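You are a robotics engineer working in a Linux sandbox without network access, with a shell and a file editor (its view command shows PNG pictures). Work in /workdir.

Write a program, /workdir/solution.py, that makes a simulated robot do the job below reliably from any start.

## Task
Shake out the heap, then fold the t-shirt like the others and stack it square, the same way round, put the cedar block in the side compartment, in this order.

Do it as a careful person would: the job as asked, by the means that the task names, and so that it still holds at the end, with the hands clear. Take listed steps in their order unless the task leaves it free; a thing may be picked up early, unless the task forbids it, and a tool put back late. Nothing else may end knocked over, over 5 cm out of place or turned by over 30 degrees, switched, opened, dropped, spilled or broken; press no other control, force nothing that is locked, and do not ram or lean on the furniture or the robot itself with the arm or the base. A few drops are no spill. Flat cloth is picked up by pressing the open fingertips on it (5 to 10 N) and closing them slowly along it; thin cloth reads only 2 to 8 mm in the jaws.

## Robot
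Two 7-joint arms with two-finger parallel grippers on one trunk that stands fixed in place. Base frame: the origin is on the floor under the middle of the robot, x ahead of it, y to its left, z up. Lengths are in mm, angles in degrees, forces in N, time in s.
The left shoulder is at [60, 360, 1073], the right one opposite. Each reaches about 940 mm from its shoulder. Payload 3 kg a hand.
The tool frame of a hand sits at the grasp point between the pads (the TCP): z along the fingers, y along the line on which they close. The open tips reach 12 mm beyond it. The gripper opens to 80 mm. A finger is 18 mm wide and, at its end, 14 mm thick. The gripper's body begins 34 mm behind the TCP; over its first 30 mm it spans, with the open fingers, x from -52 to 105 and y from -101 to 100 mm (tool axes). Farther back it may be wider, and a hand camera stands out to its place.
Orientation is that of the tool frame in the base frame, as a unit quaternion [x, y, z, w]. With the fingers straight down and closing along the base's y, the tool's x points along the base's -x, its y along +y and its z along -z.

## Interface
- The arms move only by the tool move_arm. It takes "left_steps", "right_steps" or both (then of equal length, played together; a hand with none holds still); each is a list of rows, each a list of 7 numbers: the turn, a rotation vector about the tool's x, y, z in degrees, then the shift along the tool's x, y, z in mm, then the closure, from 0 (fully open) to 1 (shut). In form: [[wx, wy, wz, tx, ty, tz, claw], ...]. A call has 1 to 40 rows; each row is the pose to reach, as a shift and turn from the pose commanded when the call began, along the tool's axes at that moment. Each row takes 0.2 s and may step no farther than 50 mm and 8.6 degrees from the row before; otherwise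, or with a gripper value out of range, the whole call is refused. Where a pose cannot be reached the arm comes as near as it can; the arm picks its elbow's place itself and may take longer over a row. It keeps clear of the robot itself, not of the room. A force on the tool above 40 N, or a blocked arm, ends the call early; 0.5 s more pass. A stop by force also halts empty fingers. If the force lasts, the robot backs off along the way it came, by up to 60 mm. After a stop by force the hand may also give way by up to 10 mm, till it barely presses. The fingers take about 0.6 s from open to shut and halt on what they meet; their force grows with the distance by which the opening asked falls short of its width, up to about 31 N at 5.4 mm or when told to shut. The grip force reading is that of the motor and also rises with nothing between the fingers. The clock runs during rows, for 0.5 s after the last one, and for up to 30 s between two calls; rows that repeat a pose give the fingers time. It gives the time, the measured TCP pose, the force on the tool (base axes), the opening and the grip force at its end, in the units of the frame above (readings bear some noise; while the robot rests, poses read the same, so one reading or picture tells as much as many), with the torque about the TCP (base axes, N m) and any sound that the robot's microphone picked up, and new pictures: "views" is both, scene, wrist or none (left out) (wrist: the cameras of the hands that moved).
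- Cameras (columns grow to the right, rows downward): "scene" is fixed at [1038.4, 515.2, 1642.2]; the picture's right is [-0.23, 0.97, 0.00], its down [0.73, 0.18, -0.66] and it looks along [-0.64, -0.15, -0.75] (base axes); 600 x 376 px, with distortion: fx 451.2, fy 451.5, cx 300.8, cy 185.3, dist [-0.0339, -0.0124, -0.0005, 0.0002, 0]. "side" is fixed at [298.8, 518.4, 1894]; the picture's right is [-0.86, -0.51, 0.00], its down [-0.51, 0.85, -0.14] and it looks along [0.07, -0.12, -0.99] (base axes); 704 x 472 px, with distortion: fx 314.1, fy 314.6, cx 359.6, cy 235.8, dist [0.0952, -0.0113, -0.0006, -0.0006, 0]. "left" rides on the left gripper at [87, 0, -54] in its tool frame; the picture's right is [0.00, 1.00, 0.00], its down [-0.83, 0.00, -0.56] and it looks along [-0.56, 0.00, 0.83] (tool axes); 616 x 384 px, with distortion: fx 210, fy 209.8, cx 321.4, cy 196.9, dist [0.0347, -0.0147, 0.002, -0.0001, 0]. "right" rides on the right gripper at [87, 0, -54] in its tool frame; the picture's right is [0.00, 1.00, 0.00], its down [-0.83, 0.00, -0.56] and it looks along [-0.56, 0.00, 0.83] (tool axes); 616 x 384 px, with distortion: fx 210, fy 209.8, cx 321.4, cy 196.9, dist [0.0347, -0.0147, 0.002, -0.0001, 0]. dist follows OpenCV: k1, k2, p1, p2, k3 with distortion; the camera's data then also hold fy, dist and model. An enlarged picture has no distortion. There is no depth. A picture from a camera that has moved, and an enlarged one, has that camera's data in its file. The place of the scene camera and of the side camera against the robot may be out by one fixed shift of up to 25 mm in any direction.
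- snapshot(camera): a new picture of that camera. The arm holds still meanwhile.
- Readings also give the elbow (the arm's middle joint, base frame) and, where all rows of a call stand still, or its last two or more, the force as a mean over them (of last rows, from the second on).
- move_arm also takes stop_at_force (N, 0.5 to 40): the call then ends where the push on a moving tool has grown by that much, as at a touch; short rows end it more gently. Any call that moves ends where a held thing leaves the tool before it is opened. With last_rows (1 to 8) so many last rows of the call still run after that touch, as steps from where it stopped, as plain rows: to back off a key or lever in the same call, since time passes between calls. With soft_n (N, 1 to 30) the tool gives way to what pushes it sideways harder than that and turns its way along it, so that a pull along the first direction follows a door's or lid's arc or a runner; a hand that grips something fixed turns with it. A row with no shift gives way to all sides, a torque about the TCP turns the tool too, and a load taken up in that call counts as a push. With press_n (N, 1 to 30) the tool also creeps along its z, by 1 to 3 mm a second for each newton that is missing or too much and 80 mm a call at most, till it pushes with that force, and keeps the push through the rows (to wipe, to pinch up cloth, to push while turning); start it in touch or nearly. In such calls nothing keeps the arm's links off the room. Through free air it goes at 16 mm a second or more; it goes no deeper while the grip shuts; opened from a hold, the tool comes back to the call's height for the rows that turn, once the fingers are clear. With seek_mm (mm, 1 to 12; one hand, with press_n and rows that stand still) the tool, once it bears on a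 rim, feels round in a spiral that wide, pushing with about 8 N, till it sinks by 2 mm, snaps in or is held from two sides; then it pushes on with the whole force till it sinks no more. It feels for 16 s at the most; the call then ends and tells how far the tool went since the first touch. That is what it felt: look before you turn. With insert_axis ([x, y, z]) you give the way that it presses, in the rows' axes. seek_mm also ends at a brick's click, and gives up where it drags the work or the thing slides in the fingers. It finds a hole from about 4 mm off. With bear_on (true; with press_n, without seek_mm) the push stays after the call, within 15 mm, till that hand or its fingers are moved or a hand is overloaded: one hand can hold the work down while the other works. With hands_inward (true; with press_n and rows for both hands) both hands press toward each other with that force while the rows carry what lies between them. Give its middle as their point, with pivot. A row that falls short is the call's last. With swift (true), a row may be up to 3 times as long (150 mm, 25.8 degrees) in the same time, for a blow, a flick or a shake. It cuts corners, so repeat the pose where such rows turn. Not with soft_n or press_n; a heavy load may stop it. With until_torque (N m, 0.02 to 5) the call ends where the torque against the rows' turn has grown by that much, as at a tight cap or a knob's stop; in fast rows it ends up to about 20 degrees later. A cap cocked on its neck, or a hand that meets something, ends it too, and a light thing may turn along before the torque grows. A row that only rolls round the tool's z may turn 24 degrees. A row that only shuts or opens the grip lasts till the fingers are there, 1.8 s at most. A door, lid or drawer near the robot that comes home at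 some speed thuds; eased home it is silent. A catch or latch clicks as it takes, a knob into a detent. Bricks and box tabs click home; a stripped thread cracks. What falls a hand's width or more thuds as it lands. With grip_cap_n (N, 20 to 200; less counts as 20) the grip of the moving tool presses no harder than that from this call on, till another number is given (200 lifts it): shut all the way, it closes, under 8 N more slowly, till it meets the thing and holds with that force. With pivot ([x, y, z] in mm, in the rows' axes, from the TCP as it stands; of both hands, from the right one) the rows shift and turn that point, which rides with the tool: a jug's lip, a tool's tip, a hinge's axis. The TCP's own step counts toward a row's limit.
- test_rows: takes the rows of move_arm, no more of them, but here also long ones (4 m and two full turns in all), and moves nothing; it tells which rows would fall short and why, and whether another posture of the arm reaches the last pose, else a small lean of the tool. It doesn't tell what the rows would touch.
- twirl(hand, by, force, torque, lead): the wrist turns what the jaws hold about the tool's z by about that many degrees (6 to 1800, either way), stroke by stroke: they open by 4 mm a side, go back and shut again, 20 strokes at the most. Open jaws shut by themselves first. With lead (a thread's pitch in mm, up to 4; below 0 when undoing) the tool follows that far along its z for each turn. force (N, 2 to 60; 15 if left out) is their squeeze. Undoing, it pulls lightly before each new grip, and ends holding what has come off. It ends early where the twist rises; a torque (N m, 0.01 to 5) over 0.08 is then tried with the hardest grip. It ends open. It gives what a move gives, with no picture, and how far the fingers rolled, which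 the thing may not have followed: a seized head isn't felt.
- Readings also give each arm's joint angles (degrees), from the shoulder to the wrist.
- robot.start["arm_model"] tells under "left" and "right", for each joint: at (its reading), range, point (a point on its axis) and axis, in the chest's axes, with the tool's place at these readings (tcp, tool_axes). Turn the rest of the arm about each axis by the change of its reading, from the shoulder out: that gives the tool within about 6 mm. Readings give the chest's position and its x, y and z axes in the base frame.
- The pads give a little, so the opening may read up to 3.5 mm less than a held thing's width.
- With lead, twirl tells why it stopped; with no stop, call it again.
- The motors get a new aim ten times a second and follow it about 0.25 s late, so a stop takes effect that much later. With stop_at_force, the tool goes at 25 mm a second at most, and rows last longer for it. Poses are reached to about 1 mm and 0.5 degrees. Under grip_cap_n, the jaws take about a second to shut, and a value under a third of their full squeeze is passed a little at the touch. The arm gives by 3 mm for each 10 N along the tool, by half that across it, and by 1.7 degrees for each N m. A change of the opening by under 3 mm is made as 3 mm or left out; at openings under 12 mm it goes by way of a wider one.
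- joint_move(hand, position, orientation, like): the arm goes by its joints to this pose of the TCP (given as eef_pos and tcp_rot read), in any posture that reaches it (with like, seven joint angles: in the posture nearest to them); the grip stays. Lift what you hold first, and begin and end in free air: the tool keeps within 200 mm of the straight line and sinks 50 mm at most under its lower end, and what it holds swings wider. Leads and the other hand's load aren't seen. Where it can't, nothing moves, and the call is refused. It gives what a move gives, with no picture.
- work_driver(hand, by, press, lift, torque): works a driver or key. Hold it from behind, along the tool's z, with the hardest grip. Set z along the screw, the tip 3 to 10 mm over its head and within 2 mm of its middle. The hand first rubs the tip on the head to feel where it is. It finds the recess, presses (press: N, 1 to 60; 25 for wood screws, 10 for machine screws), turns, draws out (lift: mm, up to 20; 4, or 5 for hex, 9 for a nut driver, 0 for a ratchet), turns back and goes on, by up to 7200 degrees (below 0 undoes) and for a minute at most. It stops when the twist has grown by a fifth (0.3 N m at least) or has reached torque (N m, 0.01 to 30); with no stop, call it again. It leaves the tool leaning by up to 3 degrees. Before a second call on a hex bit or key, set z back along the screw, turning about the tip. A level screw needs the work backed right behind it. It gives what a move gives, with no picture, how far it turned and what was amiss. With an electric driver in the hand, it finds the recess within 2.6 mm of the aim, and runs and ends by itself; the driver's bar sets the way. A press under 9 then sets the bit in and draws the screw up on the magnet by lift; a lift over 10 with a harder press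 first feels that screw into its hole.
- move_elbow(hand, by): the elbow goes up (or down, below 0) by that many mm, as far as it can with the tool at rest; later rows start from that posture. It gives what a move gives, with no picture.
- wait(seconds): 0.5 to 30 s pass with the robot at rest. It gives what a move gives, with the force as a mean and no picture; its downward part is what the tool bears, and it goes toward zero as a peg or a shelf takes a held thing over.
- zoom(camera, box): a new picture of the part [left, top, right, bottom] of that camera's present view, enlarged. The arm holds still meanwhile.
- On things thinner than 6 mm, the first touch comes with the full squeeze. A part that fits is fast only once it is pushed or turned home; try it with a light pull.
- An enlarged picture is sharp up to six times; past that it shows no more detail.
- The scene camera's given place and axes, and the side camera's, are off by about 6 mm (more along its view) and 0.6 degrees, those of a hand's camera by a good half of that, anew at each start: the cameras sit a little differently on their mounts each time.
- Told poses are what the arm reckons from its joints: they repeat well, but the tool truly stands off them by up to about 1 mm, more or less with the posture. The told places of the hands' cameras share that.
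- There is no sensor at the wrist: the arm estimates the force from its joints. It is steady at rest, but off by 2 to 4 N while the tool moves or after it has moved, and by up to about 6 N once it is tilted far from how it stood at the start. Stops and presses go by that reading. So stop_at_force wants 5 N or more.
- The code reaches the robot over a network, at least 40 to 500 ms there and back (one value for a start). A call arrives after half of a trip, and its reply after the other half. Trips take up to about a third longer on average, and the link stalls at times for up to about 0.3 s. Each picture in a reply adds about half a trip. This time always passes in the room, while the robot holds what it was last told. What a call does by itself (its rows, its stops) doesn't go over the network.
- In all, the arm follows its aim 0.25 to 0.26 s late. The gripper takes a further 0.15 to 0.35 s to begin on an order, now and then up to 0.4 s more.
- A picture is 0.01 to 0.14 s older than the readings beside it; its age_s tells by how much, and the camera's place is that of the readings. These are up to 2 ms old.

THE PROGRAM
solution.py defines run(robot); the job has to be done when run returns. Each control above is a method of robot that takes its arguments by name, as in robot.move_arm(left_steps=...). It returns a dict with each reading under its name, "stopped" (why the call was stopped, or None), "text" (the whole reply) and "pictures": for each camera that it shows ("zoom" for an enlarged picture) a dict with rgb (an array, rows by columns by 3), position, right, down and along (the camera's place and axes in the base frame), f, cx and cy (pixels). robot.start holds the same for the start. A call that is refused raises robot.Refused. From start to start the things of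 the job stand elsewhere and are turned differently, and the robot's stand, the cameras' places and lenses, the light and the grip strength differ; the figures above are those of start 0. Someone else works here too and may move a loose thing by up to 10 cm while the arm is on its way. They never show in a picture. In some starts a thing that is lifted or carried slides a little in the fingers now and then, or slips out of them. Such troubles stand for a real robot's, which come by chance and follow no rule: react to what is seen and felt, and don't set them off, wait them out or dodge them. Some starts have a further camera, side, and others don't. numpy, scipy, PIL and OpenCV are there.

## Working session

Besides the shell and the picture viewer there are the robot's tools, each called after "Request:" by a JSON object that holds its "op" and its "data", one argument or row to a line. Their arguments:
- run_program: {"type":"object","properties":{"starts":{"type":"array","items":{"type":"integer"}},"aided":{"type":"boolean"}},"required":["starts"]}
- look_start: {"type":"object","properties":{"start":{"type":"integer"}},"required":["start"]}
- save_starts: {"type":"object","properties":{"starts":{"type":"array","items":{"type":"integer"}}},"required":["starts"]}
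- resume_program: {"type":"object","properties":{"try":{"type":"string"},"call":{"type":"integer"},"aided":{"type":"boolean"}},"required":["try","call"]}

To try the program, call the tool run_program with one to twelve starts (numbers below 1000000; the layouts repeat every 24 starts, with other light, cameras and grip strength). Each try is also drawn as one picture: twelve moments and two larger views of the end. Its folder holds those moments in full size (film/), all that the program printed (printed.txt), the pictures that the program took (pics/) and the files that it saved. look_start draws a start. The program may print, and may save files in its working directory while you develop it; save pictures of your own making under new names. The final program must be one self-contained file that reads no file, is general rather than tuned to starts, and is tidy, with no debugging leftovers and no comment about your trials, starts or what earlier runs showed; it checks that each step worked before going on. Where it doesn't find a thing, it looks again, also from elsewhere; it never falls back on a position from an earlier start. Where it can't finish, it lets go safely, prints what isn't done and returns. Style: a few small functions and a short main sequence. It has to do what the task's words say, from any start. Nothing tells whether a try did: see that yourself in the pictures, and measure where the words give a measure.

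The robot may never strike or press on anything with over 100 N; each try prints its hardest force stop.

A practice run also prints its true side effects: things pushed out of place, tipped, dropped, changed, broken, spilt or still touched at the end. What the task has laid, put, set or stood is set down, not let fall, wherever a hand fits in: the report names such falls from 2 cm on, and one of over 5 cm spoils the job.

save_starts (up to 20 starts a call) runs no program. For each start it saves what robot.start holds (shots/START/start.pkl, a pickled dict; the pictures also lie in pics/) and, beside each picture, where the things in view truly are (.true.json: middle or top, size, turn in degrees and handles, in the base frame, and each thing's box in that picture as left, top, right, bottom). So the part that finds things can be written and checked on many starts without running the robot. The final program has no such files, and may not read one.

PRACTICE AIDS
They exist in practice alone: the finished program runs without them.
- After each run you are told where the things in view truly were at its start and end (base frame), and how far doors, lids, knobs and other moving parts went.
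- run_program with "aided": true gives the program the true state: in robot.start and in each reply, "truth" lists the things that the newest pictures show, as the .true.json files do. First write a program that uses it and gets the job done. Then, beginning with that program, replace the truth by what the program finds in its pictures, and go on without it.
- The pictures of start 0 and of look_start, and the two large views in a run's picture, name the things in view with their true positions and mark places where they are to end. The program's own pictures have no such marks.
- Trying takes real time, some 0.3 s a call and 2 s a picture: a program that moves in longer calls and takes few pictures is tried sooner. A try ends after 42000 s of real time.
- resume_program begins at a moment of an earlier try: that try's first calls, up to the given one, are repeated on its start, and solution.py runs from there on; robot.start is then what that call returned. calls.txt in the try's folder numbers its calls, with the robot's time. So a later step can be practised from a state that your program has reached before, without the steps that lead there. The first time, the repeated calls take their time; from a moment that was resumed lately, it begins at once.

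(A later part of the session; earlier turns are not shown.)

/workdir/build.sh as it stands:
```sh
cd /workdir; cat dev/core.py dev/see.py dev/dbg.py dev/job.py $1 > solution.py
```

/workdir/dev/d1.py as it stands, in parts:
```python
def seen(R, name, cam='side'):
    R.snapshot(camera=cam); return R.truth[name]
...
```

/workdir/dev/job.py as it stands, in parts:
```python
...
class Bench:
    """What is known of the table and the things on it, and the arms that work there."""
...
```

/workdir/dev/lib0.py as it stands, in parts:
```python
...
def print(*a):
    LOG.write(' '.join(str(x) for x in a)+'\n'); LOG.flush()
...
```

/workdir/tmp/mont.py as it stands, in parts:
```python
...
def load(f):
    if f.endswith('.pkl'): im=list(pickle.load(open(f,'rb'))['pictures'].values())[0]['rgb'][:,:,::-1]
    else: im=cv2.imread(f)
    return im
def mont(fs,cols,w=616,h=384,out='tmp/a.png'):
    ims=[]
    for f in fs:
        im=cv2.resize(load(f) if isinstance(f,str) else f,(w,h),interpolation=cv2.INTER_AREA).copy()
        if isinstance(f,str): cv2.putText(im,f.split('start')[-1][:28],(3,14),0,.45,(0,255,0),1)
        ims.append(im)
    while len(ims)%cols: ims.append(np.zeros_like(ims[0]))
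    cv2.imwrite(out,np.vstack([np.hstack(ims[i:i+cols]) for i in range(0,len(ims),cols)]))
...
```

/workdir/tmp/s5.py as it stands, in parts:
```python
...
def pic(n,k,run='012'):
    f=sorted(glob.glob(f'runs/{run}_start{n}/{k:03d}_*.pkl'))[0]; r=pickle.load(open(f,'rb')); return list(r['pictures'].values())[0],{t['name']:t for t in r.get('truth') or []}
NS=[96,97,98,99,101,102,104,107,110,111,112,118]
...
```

```bash
cd /workdir && cat runs/014_start102/log.txt | cut -c1-230; cat tmp/fk2.py
```

```text
  #1 snapshot left [[493, -355, 781], [532, -410, 781], [557, -443, 785], [439, -293, 781]] [ 523 -475  781] 0.24 853.0
  #2 snapshot right [[493, -355, 781], [532, -410, 781], [557, -443, 785], [439, -293, 781]] [ 523 -475  781] 0.24 853.0
  #3 t=2.6 (16) 4 L[ 677  398 1182] F[ 1  1 -2] o80.0 j[  0  26  -5  64   0 107  -4] R[ 677 -398 1183] F[ 1 -1 -3] o80.0 j[ -1  26  -3  63   0 108  -4] 
  #4 snapshot left [[493, -355, 781], [532, -410, 781], [557, -443, 785], [439, -293, 781]] [ 523 -475  781] 0.24 853.0
  #5 snapshot right [[493, -355, 781], [532, -410, 781], [557, -443, 785], [439, -293, 781]] [ 523 -475  781] 0.24 853.0
  #6 t=6.3 (38) 6 L[ 677  397 1183] F[ 0  1 -3] o80.0 j[ 10  10 -13  89  -2  80  82] R[ 655  -54 1193] F[-1 -2 -3] o80.0 j[19 27  8 63  7 95 26] 
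  #7 snapshot left [[493, -355, 781], [532, -410, 781], [557, -443, 785], [439, -293, 781]] [ 523 -475  781] 0.24 853.0
  #8 snapshot right [[493, -355, 781], [532, -410, 781], [557, -443, 785], [439, -293, 781]] [ 523 -475  781] 0.24 853.0
  #9 t=9.2 (57) 4 L[ 612  706 1150] F[-1 -1  0] o80.0 j[-19  28 -19  68   8  97  -4] R[ 676 -400 1182] F[-2  1 -2] o80.0 j[ -1  25  -3  65   0 107  -4] 
  #10 snapshot left [[493, -355, 781], [532, -410, 781], [557, -443, 785], [439, -293, 781]] [ 523 -475  781] 0.24 853.0
  #11 snapshot right [[493, -355, 781], [532, -410, 781], [557, -443, 785], [439, -293, 781]] [ 523 -475  781] 0.24 853.0
  #12 zoom left [[493, -355, 781], [532, -410, 781], [557, -443, 785], [439, -293, 781]] [ 523 -475  781] 0.24 853.0
tray 0.14 [619.5 651.6 263.5]
blocks (0.51, ([477.5, -50.5,   0. ])) (0.68, ([477.5, -57.5,   0. ])) (0.1, ([754., 814., 100.])) (0.56, ([477.5, -54. ,   0. ])) (0.12, ([803. , 628.5, 170. ])) (0.64, ([477.5, -57.5,   0. ]))
bench [619.5 651.6 263.5] [613.7 680.6 355.8] [ 511.8 -359.2] [477.5 -57.5   0. ]
  #13 t=23.2 (149) 2 R[ 574 -357 1234] F[1 0 0] o80.0 j[  2   8  -1  82   0 111   0] 
  #14 zoom right [[493, -355, 781], [532, -410, 781], [557, -443, 785], [439, -293, 781]] [ 523 -475  781] 0.24 853.0
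  #15 t=25.4 (162) 4 R[ 514 -362  922] F[ 0  0 -1] o80.0 j[  1  -2  -1 145   0  36   0] 
  #16 t=26.6 (188) 2 R[ 514 -361  861] F[ 0  0 -1] o80.0 j[  1   7  -1 146   1  26   0] 
  #17 t=29.0 (412) 1 R[ 514 -361  822] F[0 1 0] o80.0 j[  2  14  -2 146   0  20   0] 
  #18 t=32.4 (944) 1 R[ 514 -361  823] F[-1 -1 -2] o10.6 j[  2  14  -2 146   0  20   0] 
site [ 538.2 -278.   -95.9] [105 117  87  64  75  77 726]
  #19 move_arm None [[506, -315, 1114], [507, -362, 1208], [571, -384, 1264], [452, -338, 1238]] [ 531 -424 1240] 0.14 1372.0
  #19 t=35.8 (1239) 12 R[ 515 -362 1350] F[ 0 -2 -1] o10.4 j[  1 -15  -1  95   0  98   0] 
  #20 move_arm None [[502, -327, 1108], [506, -366, 1207], [573, -384, 1264], [453, -337, 1230]] [ 532 -424 1238] 0.14 1372.0
  #20 t=38.3 (1440) 8 R[ 516 -362 1350] F[-2  1 -1] o10.4 j[  1 -15  -1  95   0  98   0] 
  #21 move_arm None [[519, -238, 839], [528, -280, 938], [597, -288, 995], [475, -264, 961]] [ 564 -335  968] 0.13 1103.0
  #21 t=41.2 (1630) 10 R[ 537 -277 1081] F[ 1 -1 -2] o10.3 j[  6 -13   4 132   1  58  -1] 
  #22 move_arm None [[510, -344, 789], [504, -482, 782], [568, -521, 781], [443, -486, 781]] [ 529 -551  782] 0.26 838.0
  #22 t=44.5 (1772) 12 R[ 509 -578  813] F[0 2 6] o10.3 j[-15  20  -9 139  10  19 -43] 
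  #23 t=51.5 (2045) 1 R[ 509 -579  815] F[ 1 -1  1] o24.2 j[-15  20 -10 139  10  19 -43] 
  #24 t=53.6 (2115) 4 R[ 508 -578  936] F[-2 -2 -1] o80.0 j[-12   2 -14 139   1  36 -36] 
  #25 t=55.0 (2119) 3 R[ 588 -392 1046] F[ 0 -1 -3] o80.0 j[  0  11  -4 106   0  85   0] 
  #26 zoom right [[509, -343, 787], [504, -482, 782], [585, -552, 781], [441, -493, 781]] [ 549 -583  788] 0.3 855.0
tip right [ 516.8 -345.5] [ 518.  -359.4]
  #27 t=56.7 (2125) 2 R[ 518 -358  915] F[0 1 0] o40.0 j[  2   0  -2 145   0  35   0] 
  #28 t=58.3 (2137) 4 R[ 519 -359  804] F[1 0 0] o40.0 j[  2  17  -1 144   1  18  -1] 
  #29 t=61.5 (2222) 8 R[ 519 -359  795] F[-1 -1  6] o2.2 j[  2  19  -2 144   1  16  -1] 
site [511.5 340.8 -54.8] [ 66 127  78  64  67 356 119 190]
  #30 move_arm None [[515, -361, 1333], [430, -353, 1076], [588, -330, 839], [443, -350, 991]] [ 523 -427  900] 0.13 1348.0
  #30 t=65.1 (2328) 13 R[ 522 -362 1347] F[ 0  2 -2] o2.2 j[  2 -14  -2  94   0  98   0] 
  #31 move_arm None [[514, -362, 1333], [444, -334, 1069], [572, -363, 835], [455, -339, 988]] [ 520 -420  898] 0.11 1348.0
  #31 t=67.6 (2412) 8 R[ 521 -362 1347] F[ 0 -1  0] o2.2 j[  1 -14  -2  94   0  98   0] 
  #32 move_arm None [[512, 344, 1264], [468, 290, 1009], [547, 412, 781], [483, 287, 922]] [584 339 834] 0.12 1284.0
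  #32 t=72.1 (2581) 18 R[ 512  342 1279] F[-2  1 -1] o2.2 j[ 44  36  24  54 -19  50   7] 
  #33 move_arm None [[693, 74, 977], [584, 130, 782], [537, 404, 781], [606, 181, 781]] [603 345 782] 0.31 992.0
  #33 t=75.6 (2697) 13 R[698  80 991] F[-1 -1  2] o2.2 j[ 24  48  18  62 -14  70 -17] 
  #34 t=78.4 (2778) 5 L[ 602  296 1047] F[ 0 -2  0] o80.0 j[  7  14   0 101   0  86   0] 
  #35 zoom left [[693, 74, 976], [584, 130, 782], [537, 404, 781], [606, 181, 781]] [603 345 782] 0.31 991.0
tip left [532.3 413.9] [535.1 398.9]
  #36 t=81.1 (2850) 3 L[537 396 913] F[ 0  0 -1] o40.0 j[  2   3  -6 141   0  36   0] 
  #37 t=83.4 (2909) 4 L[534 400 804] F[0 1 0] o40.0 j[  0  19  -4 141   4  20  -3] 
  #38 t=91.4 (3130) 8 L[536 399 797] F[ 0 -1  6] o2.9 j[  0  20  -4 141   5  19  -4] 
site [532.4 308.8 -46.9] [118 188 139 111 119 149 150]
site [688.2 135.  157.9] [156 120 289  87 105 186 223]
  #39 move_arm None [[703, 61, 1195], [604, 193, 967], [524, 421, 1188], [657, 142, 864]] [543 348 955] 0.23 1212.0
  #39 t=95.2 (3219) 10 L[ 527  412 1206] F[-1  1 -1] o2.9 j[  0 -18  -5 119  -2  77   0] R[ 705   65 1210] F[-2  1 -2] o2.2 j[ 22  34  20  56 -12  73 -19] 
  #40 move_arm None [[451, 104, 1194], [556, 236, 968], [753, 376, 1193], [525, 173, 866]] [680 343 958] 0.22 1213.0
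  #40 t=99.1 (3301) 14 L[ 745  370 1210] F[ 0  1 -2] o2.8 j[  2  23  -4  67   2  87 -71] R[ 457  102 1208] F[ 0 -1  1] o2.2 j[32  7 19 90 -3 80 68] 
  #41 t=102.5 (3380) 2 L[ 790  413 1210] F[-2  0 -1] o2.8 j[ -2  31  -4  57   2  84 -74] R[ 412   59 1210] F[2 3 0] o2.2 j[ 31  -5  18 104   2  77  65] 
taut 407 519
  #42 t=103.6 (3414) 1 L[ 788  410 1211] F[ 0 -1  0] o2.8 j[ -1  30  -4  58   2  83 -74] R[ 413   61 1210] F[1 4 0] o2.2 j[ 31  -5  18 104   2  78  66] 
  #43 move_arm None [[407, 63, 1197], [560, 237, 1042], [796, 416, 1191], [519, 167, 908]] [694 324 988] 0.16 1214.0
  #43 t=106.1 (3510) 8 L[ 787  410 1211] F[-1  0 -2] o2.8 j[ -2  30  -3  58   2  83 -74] R[ 413   61 1210] F[ 0  0 -2] o2.2 j[ 30  -5  19 104   2  78  66] 
  #44 move_arm None [[477, -10, 892], [596, 208, 794], [863, 343, 883], [461, 224, 781]] [692 328 783] 0.44 906.0
  #44 t=110.1 (3616) 15 L[856 337 904] F[-2 -1  1] o2.8 j[  3  57  -3  55   3  65 -68] R[483 -13 905] F[0 3 0] o2.2 j[ 24  13  15 130  -6  34  60] 
  #45 t=111.6 (3650) 1 L[855 338 904] F[0 0 1] o23.8 j[  3  57  -3  55   3  65 -69] 
  #46 t=113.7 (3694) 4 L[ 856  338 1029] F[1 0 0] o79.8 j[  3  56  -2  38   2  83 -68] 
  #47 t=116.4 (3757) 6 L[ 668  257 1045] F[0 0 0] o79.8 j[ 17  28 -10  82   4  92  -2] 
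  #48 zoom left [[476, -10, 891], [568, 194, 794], [829, 185, 793], [442, 229, 781]] [685 306 783] 0.49 906.0
tip left [565.3 299.5] [569.1 288.8]
  #49 t=118.3 (3802) 2 L[569 288 915] F[ 2 -2  0] o39.8 j[ 18   8 -10 134   2  38  -2] 
  #50 t=120.6 (3860) 4 L[569 289 804] F[2 1 0] o39.8 j[ 19  23 -10 134  10  23  -7] 
  #51 t=124.2 (3945) 8 L[570 288 794] F[-1 -1  8] o2.3 j[ 18  25  -9 133  10  22  -8] 
site [806.  150.7 158. ] [ 96 164 201  35  67 178 178 193  41]
  #52 move_arm None [[476, -10, 1243], [553, 211, 1174], [625, 314, 899], [518, 296, 1129]] [ 597  327 1156] 0.25 1257.0
  #52 t=128.6 (4041) 11 L[ 572  289 1254] F[1 1 0] o2.2 j[ 20 -10 -11 103  -2  83   1] R[ 482  -13 1256] F[-2  0 -2] o2.2 j[23 -4 16 97  1 84 56] 
  #53 move_arm None [[578, 73, 1244], [589, 83, 960], [787, 342, 905], [659, 369, 1131]] [ 745  389 1157] 0.27 1259.0
  #53 t=130.3 (4076) 4 L[ 702  363 1256] F[ 1 -1  0] o2.2 j[ 12  16 -16  71   5  90 -16] R[ 584   69 1258] F[ 0  1 -2] o2.2 j[28 26 17 56 -8 96 65] 
  #54 t=133.6 (4146) 2 L[ 722  408 1256] F[ 0 -4  0] o2.2 j[  8  22 -17  63   7  93 -21] R[ 566   24 1256] F[ 1  4 -1] o2.2 j[24 14 17 74 -4 89 62] stopped in row 2 (right hand): the force on the tool changed by as much as was ask
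taut 333 415
  #55 t=134.6 (4162) 1 L[ 720  405 1258] F[-1 -2  0] o2.2 j[  8  22 -17  63   6  93 -20] R[ 568   27 1257] F[ 0  3 -2] o2.2 j[24 15 17 72 -4 90 62] 
  #56 move_arm None [[561, 30, 1245], [622, 55, 966], [733, 360, 903], [646, 351, 1163]] [ 748  418 1154] 0.23 1259.0
  #56 t=137.2 (4216) 8 L[ 718  406 1258] F[-1 -3 -1] o2.2 j[  7  21 -16  64   6  93 -20] R[ 567   26 1258] F[0 2 0] o2.2 j[24 15 16 72 -4 90 62] 
  #57 move_arm None [[399, 94, 788], [686, 27, 786], [866, 301, 781], [533, 382, 781]] [655 458 782] 0.88 803.0
  #57 t=142.7 (4337) 23 L[557 472 802] F[ 0 -1  0] o2.2 j[  2  23 -12 136  15  18 -37] R[405  92 802] F[2 2 1] o2.2 j[ 39  30  13 124 -15  24  85] 
  #58 t=144.2 (4380) 1 L[558 473 801] F[ 0  1 -1] o24.2 j[  2  23 -12 136  15  18 -37] 
  #59 t=146.2 (4422) 4 L[559 473 927] F[ 2  2 -1] o80.0 j[  6   6 -19 137   2  35 -28] 
  #60 t=148.9 (4476) 5 L[ 647  220 1205] F[1 1 0] o80.0 j[ 21  22 -10  68   3 107  -2] 
  #61 zoom left [[398, 94, 788], [690, 25, 784], [861, 305, 781], [527, 369, 781]] [647 449 783] 0.87 803.0
  #62 zoom left [[398, 94, 788], [690, 25, 784], [861, 305, 781], [527, 369, 781]] [647 449 783] 0.87 802.0
flat 0.88 [595.1 253.7  74. ] 0.04 [645.9 447.1  82. ] wanted 68.04191553490881
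  #63 t=152.0 (4537) 1 R[404  91 801] F[-2  0  0] o24.1 j[ 39  30  13 124 -15  24  85] 
  #64 t=154.1 (4555) 4 R[404  91 926] F[ 0 -1 -1] o80.0 j[ 35  14  18 125  -6  39  79] 
site [ 675.   126.2   24.3  503.4  435.  -110.4] [ 21 220  29  68 106 145  37 138  77  35  39  43 203 214 213  26  41 276  88 141  71]
  #65 t=158.0 (4565) 7 R[ 675 -398 1184] F[-2  2 -4] o80.0 j[ -1  25  -4  65   0 107  -4] 
  #66 t=159.7 (4569) 1 L[ 648  216 1203] F[ 1  0 -1] o80.0 j[ 21  22 -10  66   3 108  -2] 
  #67 zoom left [[399, 95, 788], [690, 25, 784], [861, 305, 781], [527, 369, 781]] [647 449 783] 0.87 799.0
  #68 t=163.2 (4579) joint_move L[558 455 914] F[ 2 -1  0] o80.0 j[ -9   7  -2 136   0  37  63] 
  #69 t=164.7 (4582) 1 L[559 454 914] F[ 1 -1 -1] o40.0 j[ -9   7  -2 136   1  37  63] 
  #70 t=167.1 (4588) joint_move R[454  89 913] F[-3  0 -2] o80.0 j[ 47  20   2 117  -1  44 -24] 
  #71 t=168.6 (4591) 1 R[454  89 914] F[-2  1  0] o40.0 j[ 47  20   2 117  -1  44 -24] 
  #72 t=170.4 (4603) 4 L[558 453 803] F[-1 -1 -1] o40.0 j[ -8  22  -2 135   2  23  62] R[454  88 804] F[-1  2 -2] o40.0 j[ 47  32   2 116  -2  32 -24] 
  #73 t=173.9 (4685) 8 L[559 454 795] F[1 2 6] o3.6 j[ -9  24  -2 135   2  21  62] R[455  89 795] F[0 0 5] o3.5 j[ 46  34   2 116  -2  30 -24] 
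  #74 move_arm None [[449, 81, 1156], [450, 88, 973], [578, 398, 880], [533, 409, 1078]] [ 555  473 1128] 0.15 1219.0
  #74 t=176.7 (4759) 10 L[ 560  447 1218] F[0 0 0] o3.5 j[ -7 -11  -2 110  -1  79  65] R[ 457   99 1216] F[ 1  1 -1] o3.5 j[ 44   7   6  89  -1  82 -24] 
  #75 move_arm None [[500, 51, 1160], [515, 45, 976], [832, 146, 890], [811, 192, 1074]] [ 873  222 1135] 0.17 1222.0
  #75 t=179.8 (4829) 11 L[ 849  204 1221] F[ 0  0 -2] o3.4 j[ 6 35  8 56 -6 62 38] R[ 518   56 1220] F[-1  1 -1] o3.5 j[40  9  2 86  0 82 17] 
  #76 t=181.7 (4871) 1 L[ 870  215 1220] F[-3  0 -4] o3.4 j[ 5 35  8 58 -5 54 37] R[ 498   46 1220] F[ 2  1 -2] o3.5 j[41  5  2 92  0 81 18] 
taut 380 408
  #77 t=182.8 (4894) 1 L[ 867  213 1220] F[ 0 -1 -3] o3.4 j[ 6 37  8 54 -6 59 37] R[ 502   48 1220] F[-1  0 -2] o3.5 j[41  6  2 90  0 82 18] 
  #78 move_arm None [[494, 57, 1159], [520, 43, 981], [815, 168, 894], [801, 194, 1087]] [ 880  224 1135] 0.14 1222.0
  #78 t=185.3 (4956) 8 L[ 866  213 1221] F[ 0  1 -2] o3.4 j[ 6 37  7 54 -5 59 37] R[ 501   47 1221] F[ 1 -1 -1] o3.5 j[39  6  4 90  0 82 18] 
  #79 move_arm None [[477, 86, 782], [510, 50, 782], [763, 257, 781], [819, 157, 791]] [872 230 790] 0.46 812.0
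  #79 t=191.2 (5128) 24 L[829 292 799] F[ 0 -1  2] o3.4 j[ 1 60  6 66 -6 52 33] R[465 128 800] F[-1  0  0] o3.5 j[ 51  37  -1 110   1  30  24] 
  #80 t=192.7 (5201) 1 L[829 292 800] F[0 0 0] o24.2 j[ 1 60  6 66 -7 52 33] R[465 127 800] F[-2  2  0] o23.5 j[ 51  37  -1 110   1  30  24] 
  #81 t=194.8 (5240) 4 L[829 292 924] F[2 2 1] o79.4 j[ 1 49  6 67 -5 62 32] R[466 127 924] F[-3  0 -1] o80.0 j[ 51  23   0 110   0  43  25] 
  #82 t=196.8 (5246) 6 L[ 613  705 1149] F[ 1 -1 -1] o79.4 j[-30  27  -4  68   2  97  -1] 
  #83 t=198.5 (5252) 4 R[ 604   69 1166] F[-1  2 -3] o80.0 j[39 25 -1 70  1 83  0] 
  #84 zoom right [[483, 82, 782], [510, 50, 782], [761, 256, 781], [817, 155, 788]] [869 222 787] 0.47 810.0
  #85 zoom right [[483, 82, 782], [510, 50, 782], [761, 256, 781], [817, 155, 788]] [869 222 787] 0.47 810.0
strip [680.6 147.5  25.2] 446 168 collar 0.031 [215.1   4.9] -12.0 [[-63, -77, -81, -83, -81, -82], [80, 79, 77, 78, 79, 81]]
  #86 t=201.7 (5266) 6 R[ 675 -398 1186] F[ 0  2 -3] o80.0 j[ 11  27 -21  64   6 108  -8] 
  #87 t=202.8 (5271) 1 L[ 631  657 1155] F[ 0  0 -1] o79.4 j[-26  27  -2  66   1 100   0] 
  #88 zoom left [[483, 82, 782], [510, 50, 782], [761, 256, 781], [817, 155, 788]] [869 222 787] 0.47 810.0
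tray 0.141 [617.5 651.6 263.5]
  #89 t=206.2 (5284) 4 L[602 507 910] F[2 0 0] o39.5 j[-18  14   5 127 -22  36  -3] 
  #90 t=207.4 (5288) 2 L[601 506 827] F[ 1 -2  3] o39.5 j[-16  25   2 126 -27  27   3] 
  #91 t=209.2 (5294) 1 L[600 506 801] F[0 0 1] o39.5 j[-16  28   0 126 -29  24   5] 
  #92 t=210.7 (5301) 1 L[600 506 801] F[0 2 1] o8.0 j[-17  28   2 126 -27  25   3] 
  #93 move_arm None [[483, 82, 782], [510, 50, 782], [761, 256, 781], [817, 155, 788]] [869 222 787] 0.47 810.0
  #93 t=213.7 (5320) 11 L[453 299 801] F[1 5 7] o8.2 j[  6  12   0 153 -47  16  31] 
  #94 t=216.1 (5331) 1 L[453 298 801] F[0 1 1] o23.9 j[  6  12   0 154 -45  15  30] 
  #95 t=218.3 (5338) 4 L[453 295 923] F[1 1 0] o79.9 j[  7 -11   5 156 -20  34   8] 
  #96 t=220.0 (5344) 4 L[ 563  445 1147] F[ 0  1 -1] o79.9 j[-1  5 -9 99  0 97  0] 
  #97 zoom left [[483, 82, 782], [510, 50, 782], [761, 256, 781], [817, 155, 788]] [869 222 787] 0.47 810.0
tray 0.141 [ 505.4  437.  -109.9]
  #98 t=223.3 (5358) joint_move L[658 209 914] F[-1  2 -2] o79.9 j[ 13  23   1 112   0  45 -50] 
  #99 t=224.8 (5363) 1 L[657 209 915] F[1 2 0] o39.8 j[ 13  22   1 112  -1  46 -50] 
  #101 t=229.1 (5379) 8 R[714  85 917] F[-1  1  0] o40.0 j[ 16  59  30  57 -18  66 -66] 
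  #102 t=231.4 (5412) 4 L[657 209 806] F[-1  1  0] o39.8 j[ 13  34   2 112  -1  34 -50] R[714  87 805] F[-1 -1 -3] o40.0 j[ 18  69  27  54 -19  58 -67] 
  #103 t=240.1 (5774) 8 L[658 208 797] F[2 1 5] o6.8 j[ 13  36   2 112  -2  32 -49] R[715  90 797] F[-2  1  7] o8.2 j[ 19  70  27  53 -19  58 -68] 
  #104 move_arm None [[493, 94, 782], [523, 47, 782], [754, 253, 781], [810, 152, 790]] [856 221 785] 0.44 808.0
  #104 t=240.9 (5807) 11 L[658 208 798] F[ 1 -1  2] o6.6 j[ 13  36   2 112  -2  32 -49] R[715  90 797] F[-2  1  0] o7.6 j[ 19  70  27  53 -19  58 -68] stopped in row 1 (left hand): the arm was blocked (arm near the other arm); the
Traceback (most recent call last):
  File "solution.py", line 1017, in run
    fold_onto_pile(bench, points, along, pile)
    ~~~~~~~~~~~~~~^^^^^^^^^^^^^^^^^^^^^^^^^^^^
  File "solution.py", line 902, in fold_onto_pile
    carry(arms, [(here + 15 * way(along), 120), (here + 15 * way(along), top + 40)], now, gap, step=30)
    ~~~~~^^^^^^^^^^^^^^^^^^^^^^^^^^^^^^^^^^^^^^^^^^^^^^^^^^^^^^^^^^^^^^^^^^^^^^^^^^^^^^^^^^^^^^^^^^^^^^
  File "solution.py", line 700, in carry
    arms.move(goals, **options)
    ~~~~~~~~~^^^^^^^^^^^^^^^^^^
  File "solution.py", line 238, in move
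    raise Failure(stopped)
<run_path>.Failure: stopped in row 1 (left hand): the arm was blocked (arm near the other arm); the commanded pose is now the measured one

import sys,os; sys.path[:0]=['/workdir','/workdir/tmp']
os.chdir('/workdir/tmp/w')
from fake import *
import glob,traceback,time
import solution as S
from solution import *
def pic(n,k): return list(pickle.load(open(sorted(glob.glob(f'/workdir/runs/012_start{n}/{k:03d}_*.pkl'))[0],'rb'))['pictures'].values())[0]
class F(Fake):
    def __init__(s,n):
        st=pickle.load(open(f'/workdir/shots/{n%24}/start.pkl','rb')); Fake.__init__(s,st,None); s.q=[pic(n,k) for k in(2,3,2,3,7,8,5,8,9)]; s.worst=[0,999,0,0]; s.big=False
    def nxt(s): return s.q.pop(0) if len(s.q)>1 else s.q[0]
    def snapshot(s,camera): return dict(pictures={camera:s.nxt()})
    def zoom(s,camera,box): return dict(pictures={'zoom':s.nxt()})
    def move_arm(s,**k):
        r=Fake.move_arm(s,**k); r['stopped']=None
        if s.big:
            for h in HANDS:
                if s.st[h+'_opening']<5: s.st[h+'_opening']=r[h+'_opening']=70
        if len(s.q)==1:
          A=s.arms; old=A.reply; A.reply=r
          s.worst=[max(s.worst[0],*[span(h,A[h]) for h in HANDS]),min(s.worst[1],norm(A['left'][:3]-A['right'][:3])),min(s.worst[2],*[r[h+'_joint angles'][6] for h in HANDS]),max(s.worst[3],*[r[h+'_joint angles'][6] for h in HANDS])]; A.reply=old
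        return r
out=[]; SITES=[]; IMS=[]
S.note=lambda *a: out.append(' '.join(str(x) for x in a))
real={k:getattr(S,k) for k in('find_tray','find_pile','carry')}
from o1 import frame
for n in map(int,sys.argv[1:]):
    out.clear(); SITES.clear(); t0=time.time()
    for k,v in real.items(): setattr(S,k,v)
    R=F(n); R.arms=arms=Arms(R); b=Bench(arms); st={}; t1=time.time()-t0
    k,o,a,ax=frame(n)
    def note(*x):
        if x[0]=='site':
            s=x[1].reshape(-1,3); SITES.append(s); out.append('  '+' '.join(str(np.int32([*((q[:2]-o)@ax.T)[::-1],wrap(q[2]-a)])) for q in s)+f' {x[2].min()} {x[2].clip(-99,99)}')
    S.note=note
    def rect(site,a,b): return places(site,np.stack(np.meshgrid(np.arange(*a,2.),np.arange(*b,2.)),-1).reshape(-1,2))
    def take_edge(bench,hand,near,outward,lane=200):
        bench.look(near,200,8,hand); p=near+way(outward)*25; o_=azimuth(hand,p); pinch(arms,{hand:gripping(hand,above(p,24),o_+90,o_)})
    S.take_edge=take_edge
    def carry(arms,stops,across,gap,*a,**k):
        if 'stop_at_force' in k: gap={520:475,460:385}.get(gap,gap-25)
        real['carry'](arms,stops,across,gap,*a,**k)
    S.carry=carry
    def flat(p,near):
        m,ac,g=held_line(arms); st['shirt']=np.array([*near[:2],st['across']]); return .8,st['shirt']
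    ld=S.lay_down if not hasattr(S,'ld0') else S.ld0; S.ld0=ld
    def lay(arms,site,side,*a): st['across']=site[2]+90*side; ld(arms,site,side,*a)
    S.lay_down=lay; S.find_flat_shirt=flat; S.find_collar=lambda p,near,ang,*a:(.05,np.array([*near[:2],np.mean(ang)]))
    S.find_cloth=lambda p,c,s: rect(st['strip'],(-190,215),(-86,86)) if 'strip' in st else rect(st['shirt'],(-200,200),(-150,150)) if 'shirt' in st else rect(np.array([*b.shirt,0]),(-105,105),(-105,105))
    S.find_tray=lambda p,near,ang: near; S.find_pile=lambda p,t: b.pile(t); S.locate_block=lambda b,h,H,yaw=None:(arms.go(h,viewing(h,above(b.block,22),H,yaw)),b.block)[1]
    try:
        strip,tray=fold_sides(b,*shake_out(b)); st['strip']=strip
        pts,al=inspect_strip(b,strip); slide_tray(b,tray,20); fold_onto_pile(b,pts,al,b.pile(tray)); slide_tray(b,b.home,15); R.big=True; r=block_route(b); stow_block(b)
    except Exception: out.append(traceback.format_exc()[-700:]); r=[0,0,0]
    print(n,k,'sim',round(R.t),'cpu',round(t1),round(time.time()-t0),'worst',np.int32(R.worst),r[0],r[2]); print('\n'.join(x for x in out if x[0] in ' T' or 'Error' in x or 'Failure' in x))

    im=np.zeros(b.bare.shape+(3,),np.uint8); im[b.top]=(70,90,110); im[b.clear<0]=(200,200,200); im=cv2.resize(im,None,fx=2,fy=2,interpolation=0)
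    px=lambda p:np.int32((np.array(p)[...,:2]-b.plan.xy[0,0])/2)
    def box(site,a,bb,col): cv2.polylines(im,[px(places(site,[(a[0],bb[0]),(a[1],bb[0]),(a[1]+25,0),(a[1],bb[1]),(a[0],bb[1])]))],True,col,2)
    box(b.home,(-150,150),(-150,150),(0,0,255))
    for h in HANDS: cv2.circle(im,px(SHOULDER[h]),8,(255,255,255),-1); cv2.circle(im,px(SHOULDER[h]),405,(120,120,120),1)
    for i,s in enumerate(SITES):
        if len(s)==2: box(s[0],(-190,215),(-86,86),(0,255,255)); box(s[1],(-150,150),(-150,150),(255,0,255))
        elif i==4: box(s[0],(50,350),(-205,200),(0,160,0))
        else: cv2.arrowedLine(im,px(s[0]),px(place(s[0],200)),[(255,255,0),(255,128,0),(0,128,255),(0,128,255),0,0,0][min(i,6)],2)
    im=np.ascontiguousarray(im[::-1,::-1].swapaxes(0,1))[:,100:1100]; cv2.putText(im,f'{n} {k}',(10,40),0,1.3,(255,255,255),2); IMS.append(cv2.resize(im,None,fx=.5,fy=.5,interpolation=3))
while len(IMS)%3: IMS.append(IMS[0]*0)
cv2.imwrite('/workdir/tmp/a.png',np.vstack([np.hstack(IMS[i:i+3]) for i in range(0,len(IMS),3)]))
```

```bash
cd /workdir && cat tmp/fake.py; cat tmp/o1.py | head -30; cat tmp/mont.py; which gcc cc g++ clang tcc; python3 -c "import numba" ; python3 - <<'E'
import pickle
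r=pickle.load(open('runs/014_start102/067_leftz.pkl','rb'))
for t in r['truth']: print(t)
E
```

```text
import numpy as np,pickle,sys,os
from scipy.spatial.transform import Rotation as Rot
class Fake:
    class Refused(Exception): pass
    def __init__(s,start,pics):
        s.start=start; s.st=dict(start); s.pics=pics; s.t=0
    def move_arm(s,**k):
        for h in('left','right'):
            rows=k.get(h+'_steps')
            if not rows: continue
            assert len(rows)<=40
            m=3 if k.get('swift') else 1
            P=np.vstack([np.zeros(7),rows]); Q=Rot.from_rotvec(P[:,:3],degrees=True)
            assert np.linalg.norm(np.diff(P[:,3:6],axis=0),axis=1).max()<=50*m,'step'
            assert np.degrees((Q[:-1].inv()*Q[1:]).magnitude()).max()<=8.6*m,'turn'
            R=Rot.from_quat(s.st[h+'_tcp_rot']); p=np.array(s.st[h+'_eef_pos'])+R.apply(P[-1,3:6])
            sg=1 if h=='left' else -1
            # follow the roll of the last joint
            az=lambda p:np.degrees(np.arctan2(p[1]-360*sg,p[0]-60))
            dq=(Q[:-1].inv()*Q[1:]).as_rotvec(degrees=True)[:,2].sum()
            j=list(s.st[h+'_joint angles']); j[6]+=sg*(-dq-(az(p)-az(s.st[h+'_eef_pos']))); s.st[h+'_joint angles']=j
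            s.st[h+'_eef_pos']=p.tolist(); s.st[h+'_tcp_rot']=(R*Q[-1]).as_quat().tolist(); n=len(rows)
            s.st[h+'_opening']=max(80*(1-P[-1,6]),3)
        s.t+=n*.2+.7; s.st['time']=round(s.t,1); s.st['text']=''; s.st['pictures']={}
        return dict(s.st)
    def snapshot(s,camera): return dict(pictures={camera:s.pics['pictures']['left']},truth=s.pics['truth'])
    def zoom(s,camera,box): return dict(pictures={'zoom':s.pics['pictures']['left']},truth=s.pics['truth'])
    def joint_move(s,hand,position,orientation,like):
        s.st[hand+'_eef_pos']=position; s.st[hand+'_tcp_rot']=orientation; s.st[hand+'_joint angles']=list(like); s.t+=2; s.st['time']=s.t; s.st['text']=''; s.st['pictures']={}
        return dict(s.st)
import sys; sys.path[:0]=['dev','tmp']
exec(open("/workdir/dev/core.py").read())
import pickle,glob,json
#
from mont import mont
# table frame per class: origin, angle of v axis
LS={'A':([1,19,6],(360,-340),(-360,-340)),'B':([8,13,21],(60,-340),(-660,-340)),'C':([5,9,17,18],(310,-490),(-410,-490)),'D':([14],(360,-440),(-360,-440)),
'E':([4,7,10,16,22],(410,-490),(-310,-490)),'F':([2,23],(360,-540),(-360,-540)),'G':([11,12],(660,-440),(-60,-440)),'H':([15,20],(460,-440),(-260,-440)),'I':([0,3],(301,-155),(-161,-706))}
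def frame(n):
    for k,(ns,L,R) in LS.items():
        if n%24 in ns:
            L=np.array(L[::-1],float);R=np.array(R[::-1],float)
            a=90-heading(L-R)   # heading of v in the base frame
            ax=np.array([way(a),way(a+90)])
            o=SHOULDER['left'][:2]-L@ax
            return k,o,a,ax
if __name__=='__main__':
    ims=[]
    for n in (1,8,5,2,0,11):
        s=pickle.load(open(f'shots/{n}/start.pkl','rb')); k,o,a,ax=frame(n)
        c=above(o+np.array([250,50])@ax,0)
        out=None
        for cam in ('side','scene'):
            p=Plan(s['pictures'][cam],c,(1800,900),3,a+90)
            if out is None: out=p.rgb*p.seen[...,None]; seen=p.seen
            else: out[~seen&p.seen]=p.rgb[~seen&p.seen]
        out=np.ascontiguousarray(out[...,::-1].astype(np.uint8))
        for h,col in(('left',(255,255,0)),('right',(0,255,0))):
            for r in(865,915): cv2.circle(out,tuple(int(x) for x in p.cells(SHOULDER[h][:2])),int(r/3),col,1)
        cv2.putText(out,f'{k} {n}',(5,20),0,.6,(255,255,255),2)
import sys,cv2,numpy as np,pickle,glob
def load(f):
    if f.endswith('.pkl'): im=list(pickle.load(open(f,'rb'))['pictures'].values())[0]['rgb'][:,:,::-1]
    else: im=cv2.imread(f)
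    return im
def mont(fs,cols,w=616,h=384,out='tmp/a.png'):
    ims=[]
    for f in fs:
        im=cv2.resize(load(f) if isinstance(f,str) else f,(w,h),interpolation=cv2.INTER_AREA).copy()
        if isinstance(f,str): cv2.putText(im,f.split('start')[-1][:28],(3,14),0,.45,(0,255,0),1)
        ims.append(im)
    while len(ims)%cols: ims.append(np.zeros_like(ims[0]))
    cv2.imwrite(out,np.vstack([np.hstack(ims[i:i+cols]) for i in range(0,len(ims),cols)]))
if __name__=='__main__':
    mont(sys.argv[3:],int(sys.argv[1]),int(sys.argv[2]),int(int(sys.argv[2])*384/616))
{'name': 'yellow t-shirt', 'centre': [605.0, 264.0, 784.0], 'corners': [[391.0, 88.0, 788.0], [690.0, 25.0, 784.0], [861.0, 305.0, 781.0], [520.0, 450.0, 794.0]], 'top_z': 799.0, 'own_corners': [[399.0, 95.0, 788.0], [690.0, 25.0, 784.0], [861.0, 305.0, 781.0], [527.0, 369.0, 781.0]], 'lies_open': 0.87, 'neck': [647.0, 449.0, 783.0]}
{'name': 'cedar block', 'centre': [476.0, -55.0, 791.0], 'size': [34.0, 70.0, 22.0], 'yaw': -90.0, 'tilt': 0, 'foot_top_z': [780.0, 802.0]}
{'name': 'side compartment', 'top': [608.0, 539.0, 785.0], 'size': [60.0, 284.0], 'yaw': -97.0}
{'name': 'viewer contact arm', 'centre': [894.0, -445.0, 903.0], 'handles': [[896.0, -445.0, 912.0]], 'moves': 'turns', 'axis': [-0.19, 0.98, 0.0], 'pivot': [889.0, -446.0, 875.0], 'now': 100.0, 'shut_open': [0.0, 100.0]}
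{'name': 'viewer switch', 'centre': [800.0, -461.0, 816.0], 'handles': [[797.0, -462.0, 816.0]], 'moves': 'turns', 'axis': [0.98, 0.19, 0.0], 'pivot': [809.0, -460.0, 816.0], 'now': 0.0, 'shut_open': [0.0, 60.0]}
{'name': 'photo slide', 'centre': [700.0, -405.0, 781.0], 'size': [50.0, 50.0, 3.0], 'yaw': -84.0, 'tilt': 0, 'foot_top_z': [780.0, 783.0]}
{'name': 'slide viewer', 'centre': [843.0, -413.0, 827.0], 'size': [128.0, 85.0, 94.0], 'yaw': -79.0, 'tilt': 0, 'foot_top_z': [780.0, 873.0]}
{'name': 'photo slide', 'centre': [700.0, -340.0, 781.0], 'size': [50.0, 50.0, 3.0], 'yaw': -91.0, 'tilt': 0, 'foot_top_z': [780.0, 783.0]}
{'name': 'photo slide', 'centre': [700.0, -470.0, 781.0], 'size': [50.0, 50.0, 3.0], 'yaw': -90.0, 'tilt': 0, 'foot_top_z': [780.0, 783.0]}
{'name': 'blunt pencil', 'centre': [725.0, -550.0, 783.0], 'size': [8.0, 7.0, 150.0], 'yaw': -90.0, 'tilt': 90, 'foot_top_z': [780.0, 787.0]}
{'name': 'blunt pencil', 'centre': [725.0, -576.0, 783.0], 'size': [8.0, 7.0, 150.0], 'yaw': -87.0, 'tilt': 90, 'foot_top_z': [780.0, 787.0]}
{'name': 'coin saucer', 'centre': [770.0, -210.0, 789.0], 'size': [170.0, 170.0, 18.0], 'yaw': 90.0, 'tilt': 0, 'foot_top_z': [780.0, 798.0]}which: no gcc in (/usr/local/sbin:/usr/local/bin:/usr/sbin:/usr/bin:/sbin:/bin)
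which: no cc in (/usr/local/sbin:/usr/local/bin:/usr/sbin:/usr/bin:/sbin:/bin)
which: no g++ in (/usr/local/sbin:/usr/local/bin:/usr/sbin:/usr/bin:/sbin:/bin)
which: no clang in (/usr/local/sbin:/usr/local/bin:/usr/sbin:/usr/bin:/sbin:/bin)
which: no tcc in (/usr/local/sbin:/usr/local/bin:/usr/sbin:/usr/bin:/sbin:/bin)
Traceback (most recent call last):
  File "<string>", line 1, in <module>
    import numba
ModuleNotFoundError: No module named 'numba'
```

```bash
cd /workdir && cat > tmp/bn.py <<'E'
# rebuild benches from a run's pictures
from lib import *
exec(open('dev/job.py').read())
def note(*a): print(' ',*a)
class FA:
    def __init__(s,run,n): s.q=[list(pickle.load(open(glob.glob(f'runs/{run}_start{n}/{k:03d}_*.pkl')[0],'rb'))['pictures'].values())[0] for k in (4,5,7,8,10,11,12) if glob.glob(f'runs/{run}_start{n}/{k:03d}_*.pkl')]
    def move(s,*a,**k): pass
    def photo(s,*a): return s.q.pop(0)
def bench(run,n):
    b=Bench.__new__(Bench)
    try: b.__init__(FA(run,n))
    except Failure as f: print('FAIL',f)
    return b
if __name__=='__main__':
    ims=[]
    for n in map(int,sys.argv[2:]):
        b=bench(sys.argv[1],n)
        for p in b.plans:
            im=np.uint8(p.rgb[...,::-1]*p.seen[...,None]).copy()
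            for m,c in ((b.top,(0,255,0)),(p.yellow,(255,0,0))):
                cv2.drawContours(im,cv2.findContours(np.uint8(m),cv2.RETR_LIST,cv2.CHAIN_APPROX_NONE)[0],-1,c,1)
            ims.append(np.ascontiguousarray(im[::-1,::-1].swapaxes(0,1)))
    mont(ims,3,600,350)
E
cd /workdir && PYTHONPATH=tmp python3 tmp/bn.py 014 107 98
```

```text
Traceback (most recent call last):
  File "/workdir/tmp/bn.py", line 2, in <module>
    from lib import *
  File "/workdir/tmp/lib.py", line 2, in <module>
    exec(open('dev/core.py').read()); exec(open('dev/see.py').read())
    ~~~~^^^^^^^^^^^^^^^^^^^^^^^^^^^^
  File "<string>", line 10, in <module>
ModuleNotFoundError: No module named 'cv2'
```

View /workdir/tmp/a.png

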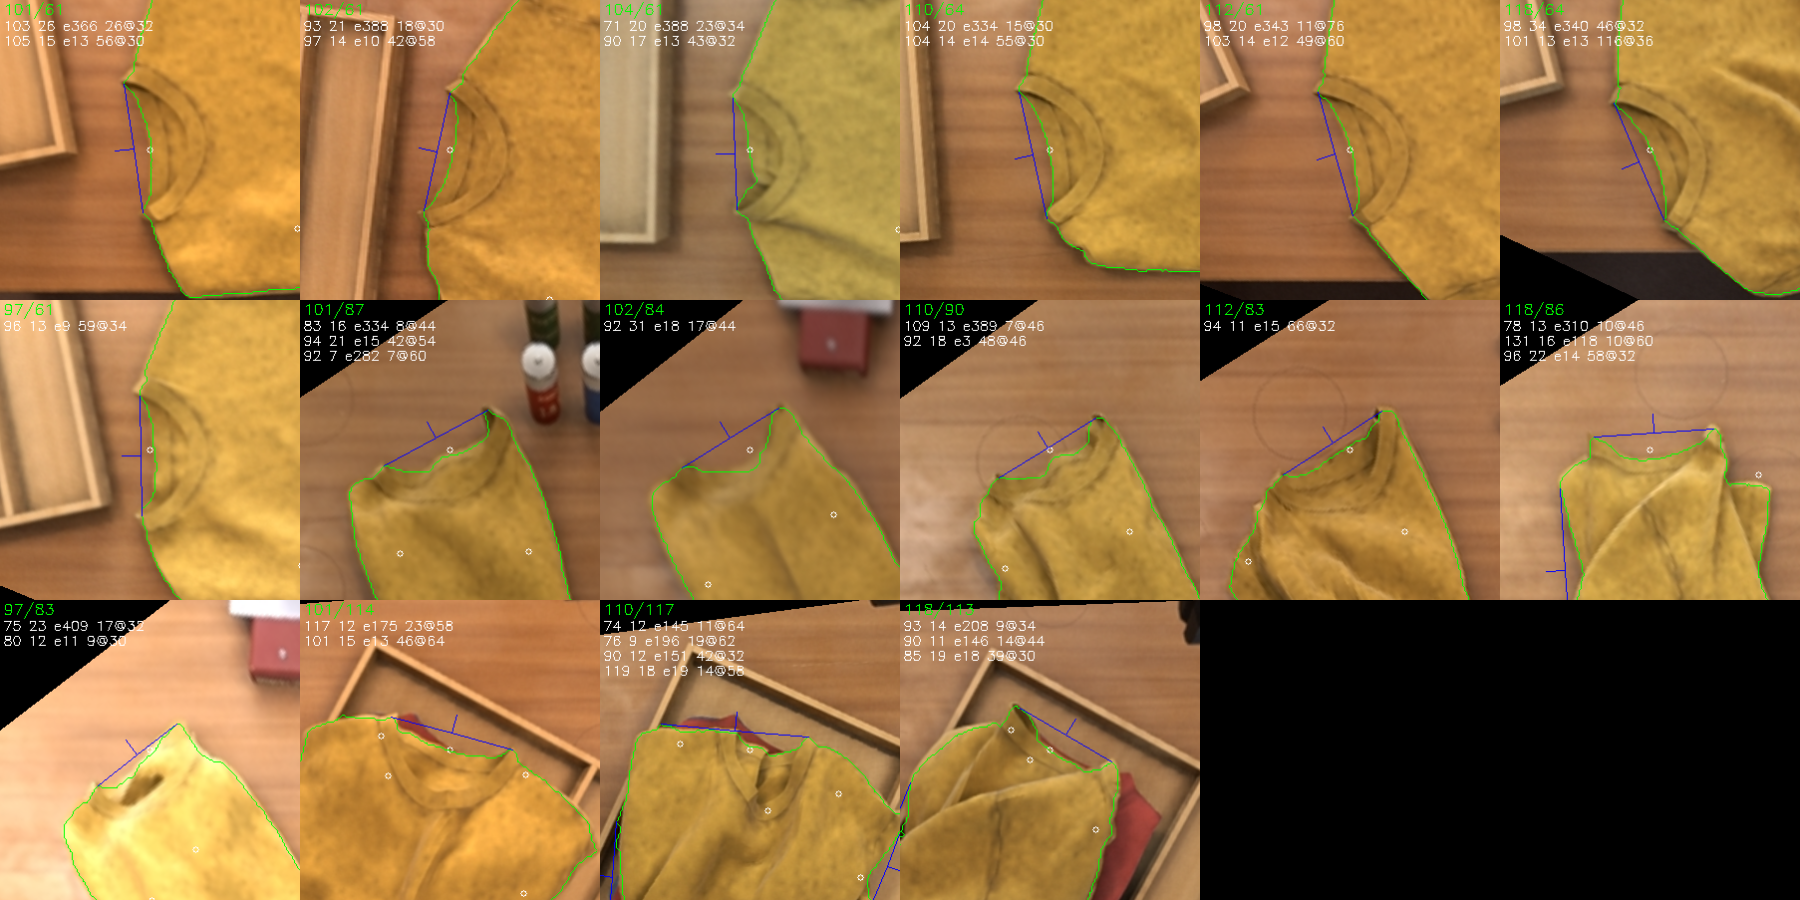

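```bash
cd /workdir && python3 tmp/bn.py 014 107 98
```

```text
FAIL no yellow shirt is to be seen
  blocks (0.4, array([666.5, -92.5,  20. ])) (0.24, array([ 656. , -113.5,   20. ])) (0.09, array([960.5, 478. ,  90. ])) (0.27, array([ 663., -103.,   20.])) (0.09, array([999., 702., 160.])) (0.26, array([ 656. , -113.5,   20. ]))
  bench [812. 623. 263.] [804.  653.5 353.8] [ 735.7 -445.1] [666.5 -92.5  20. ]
```

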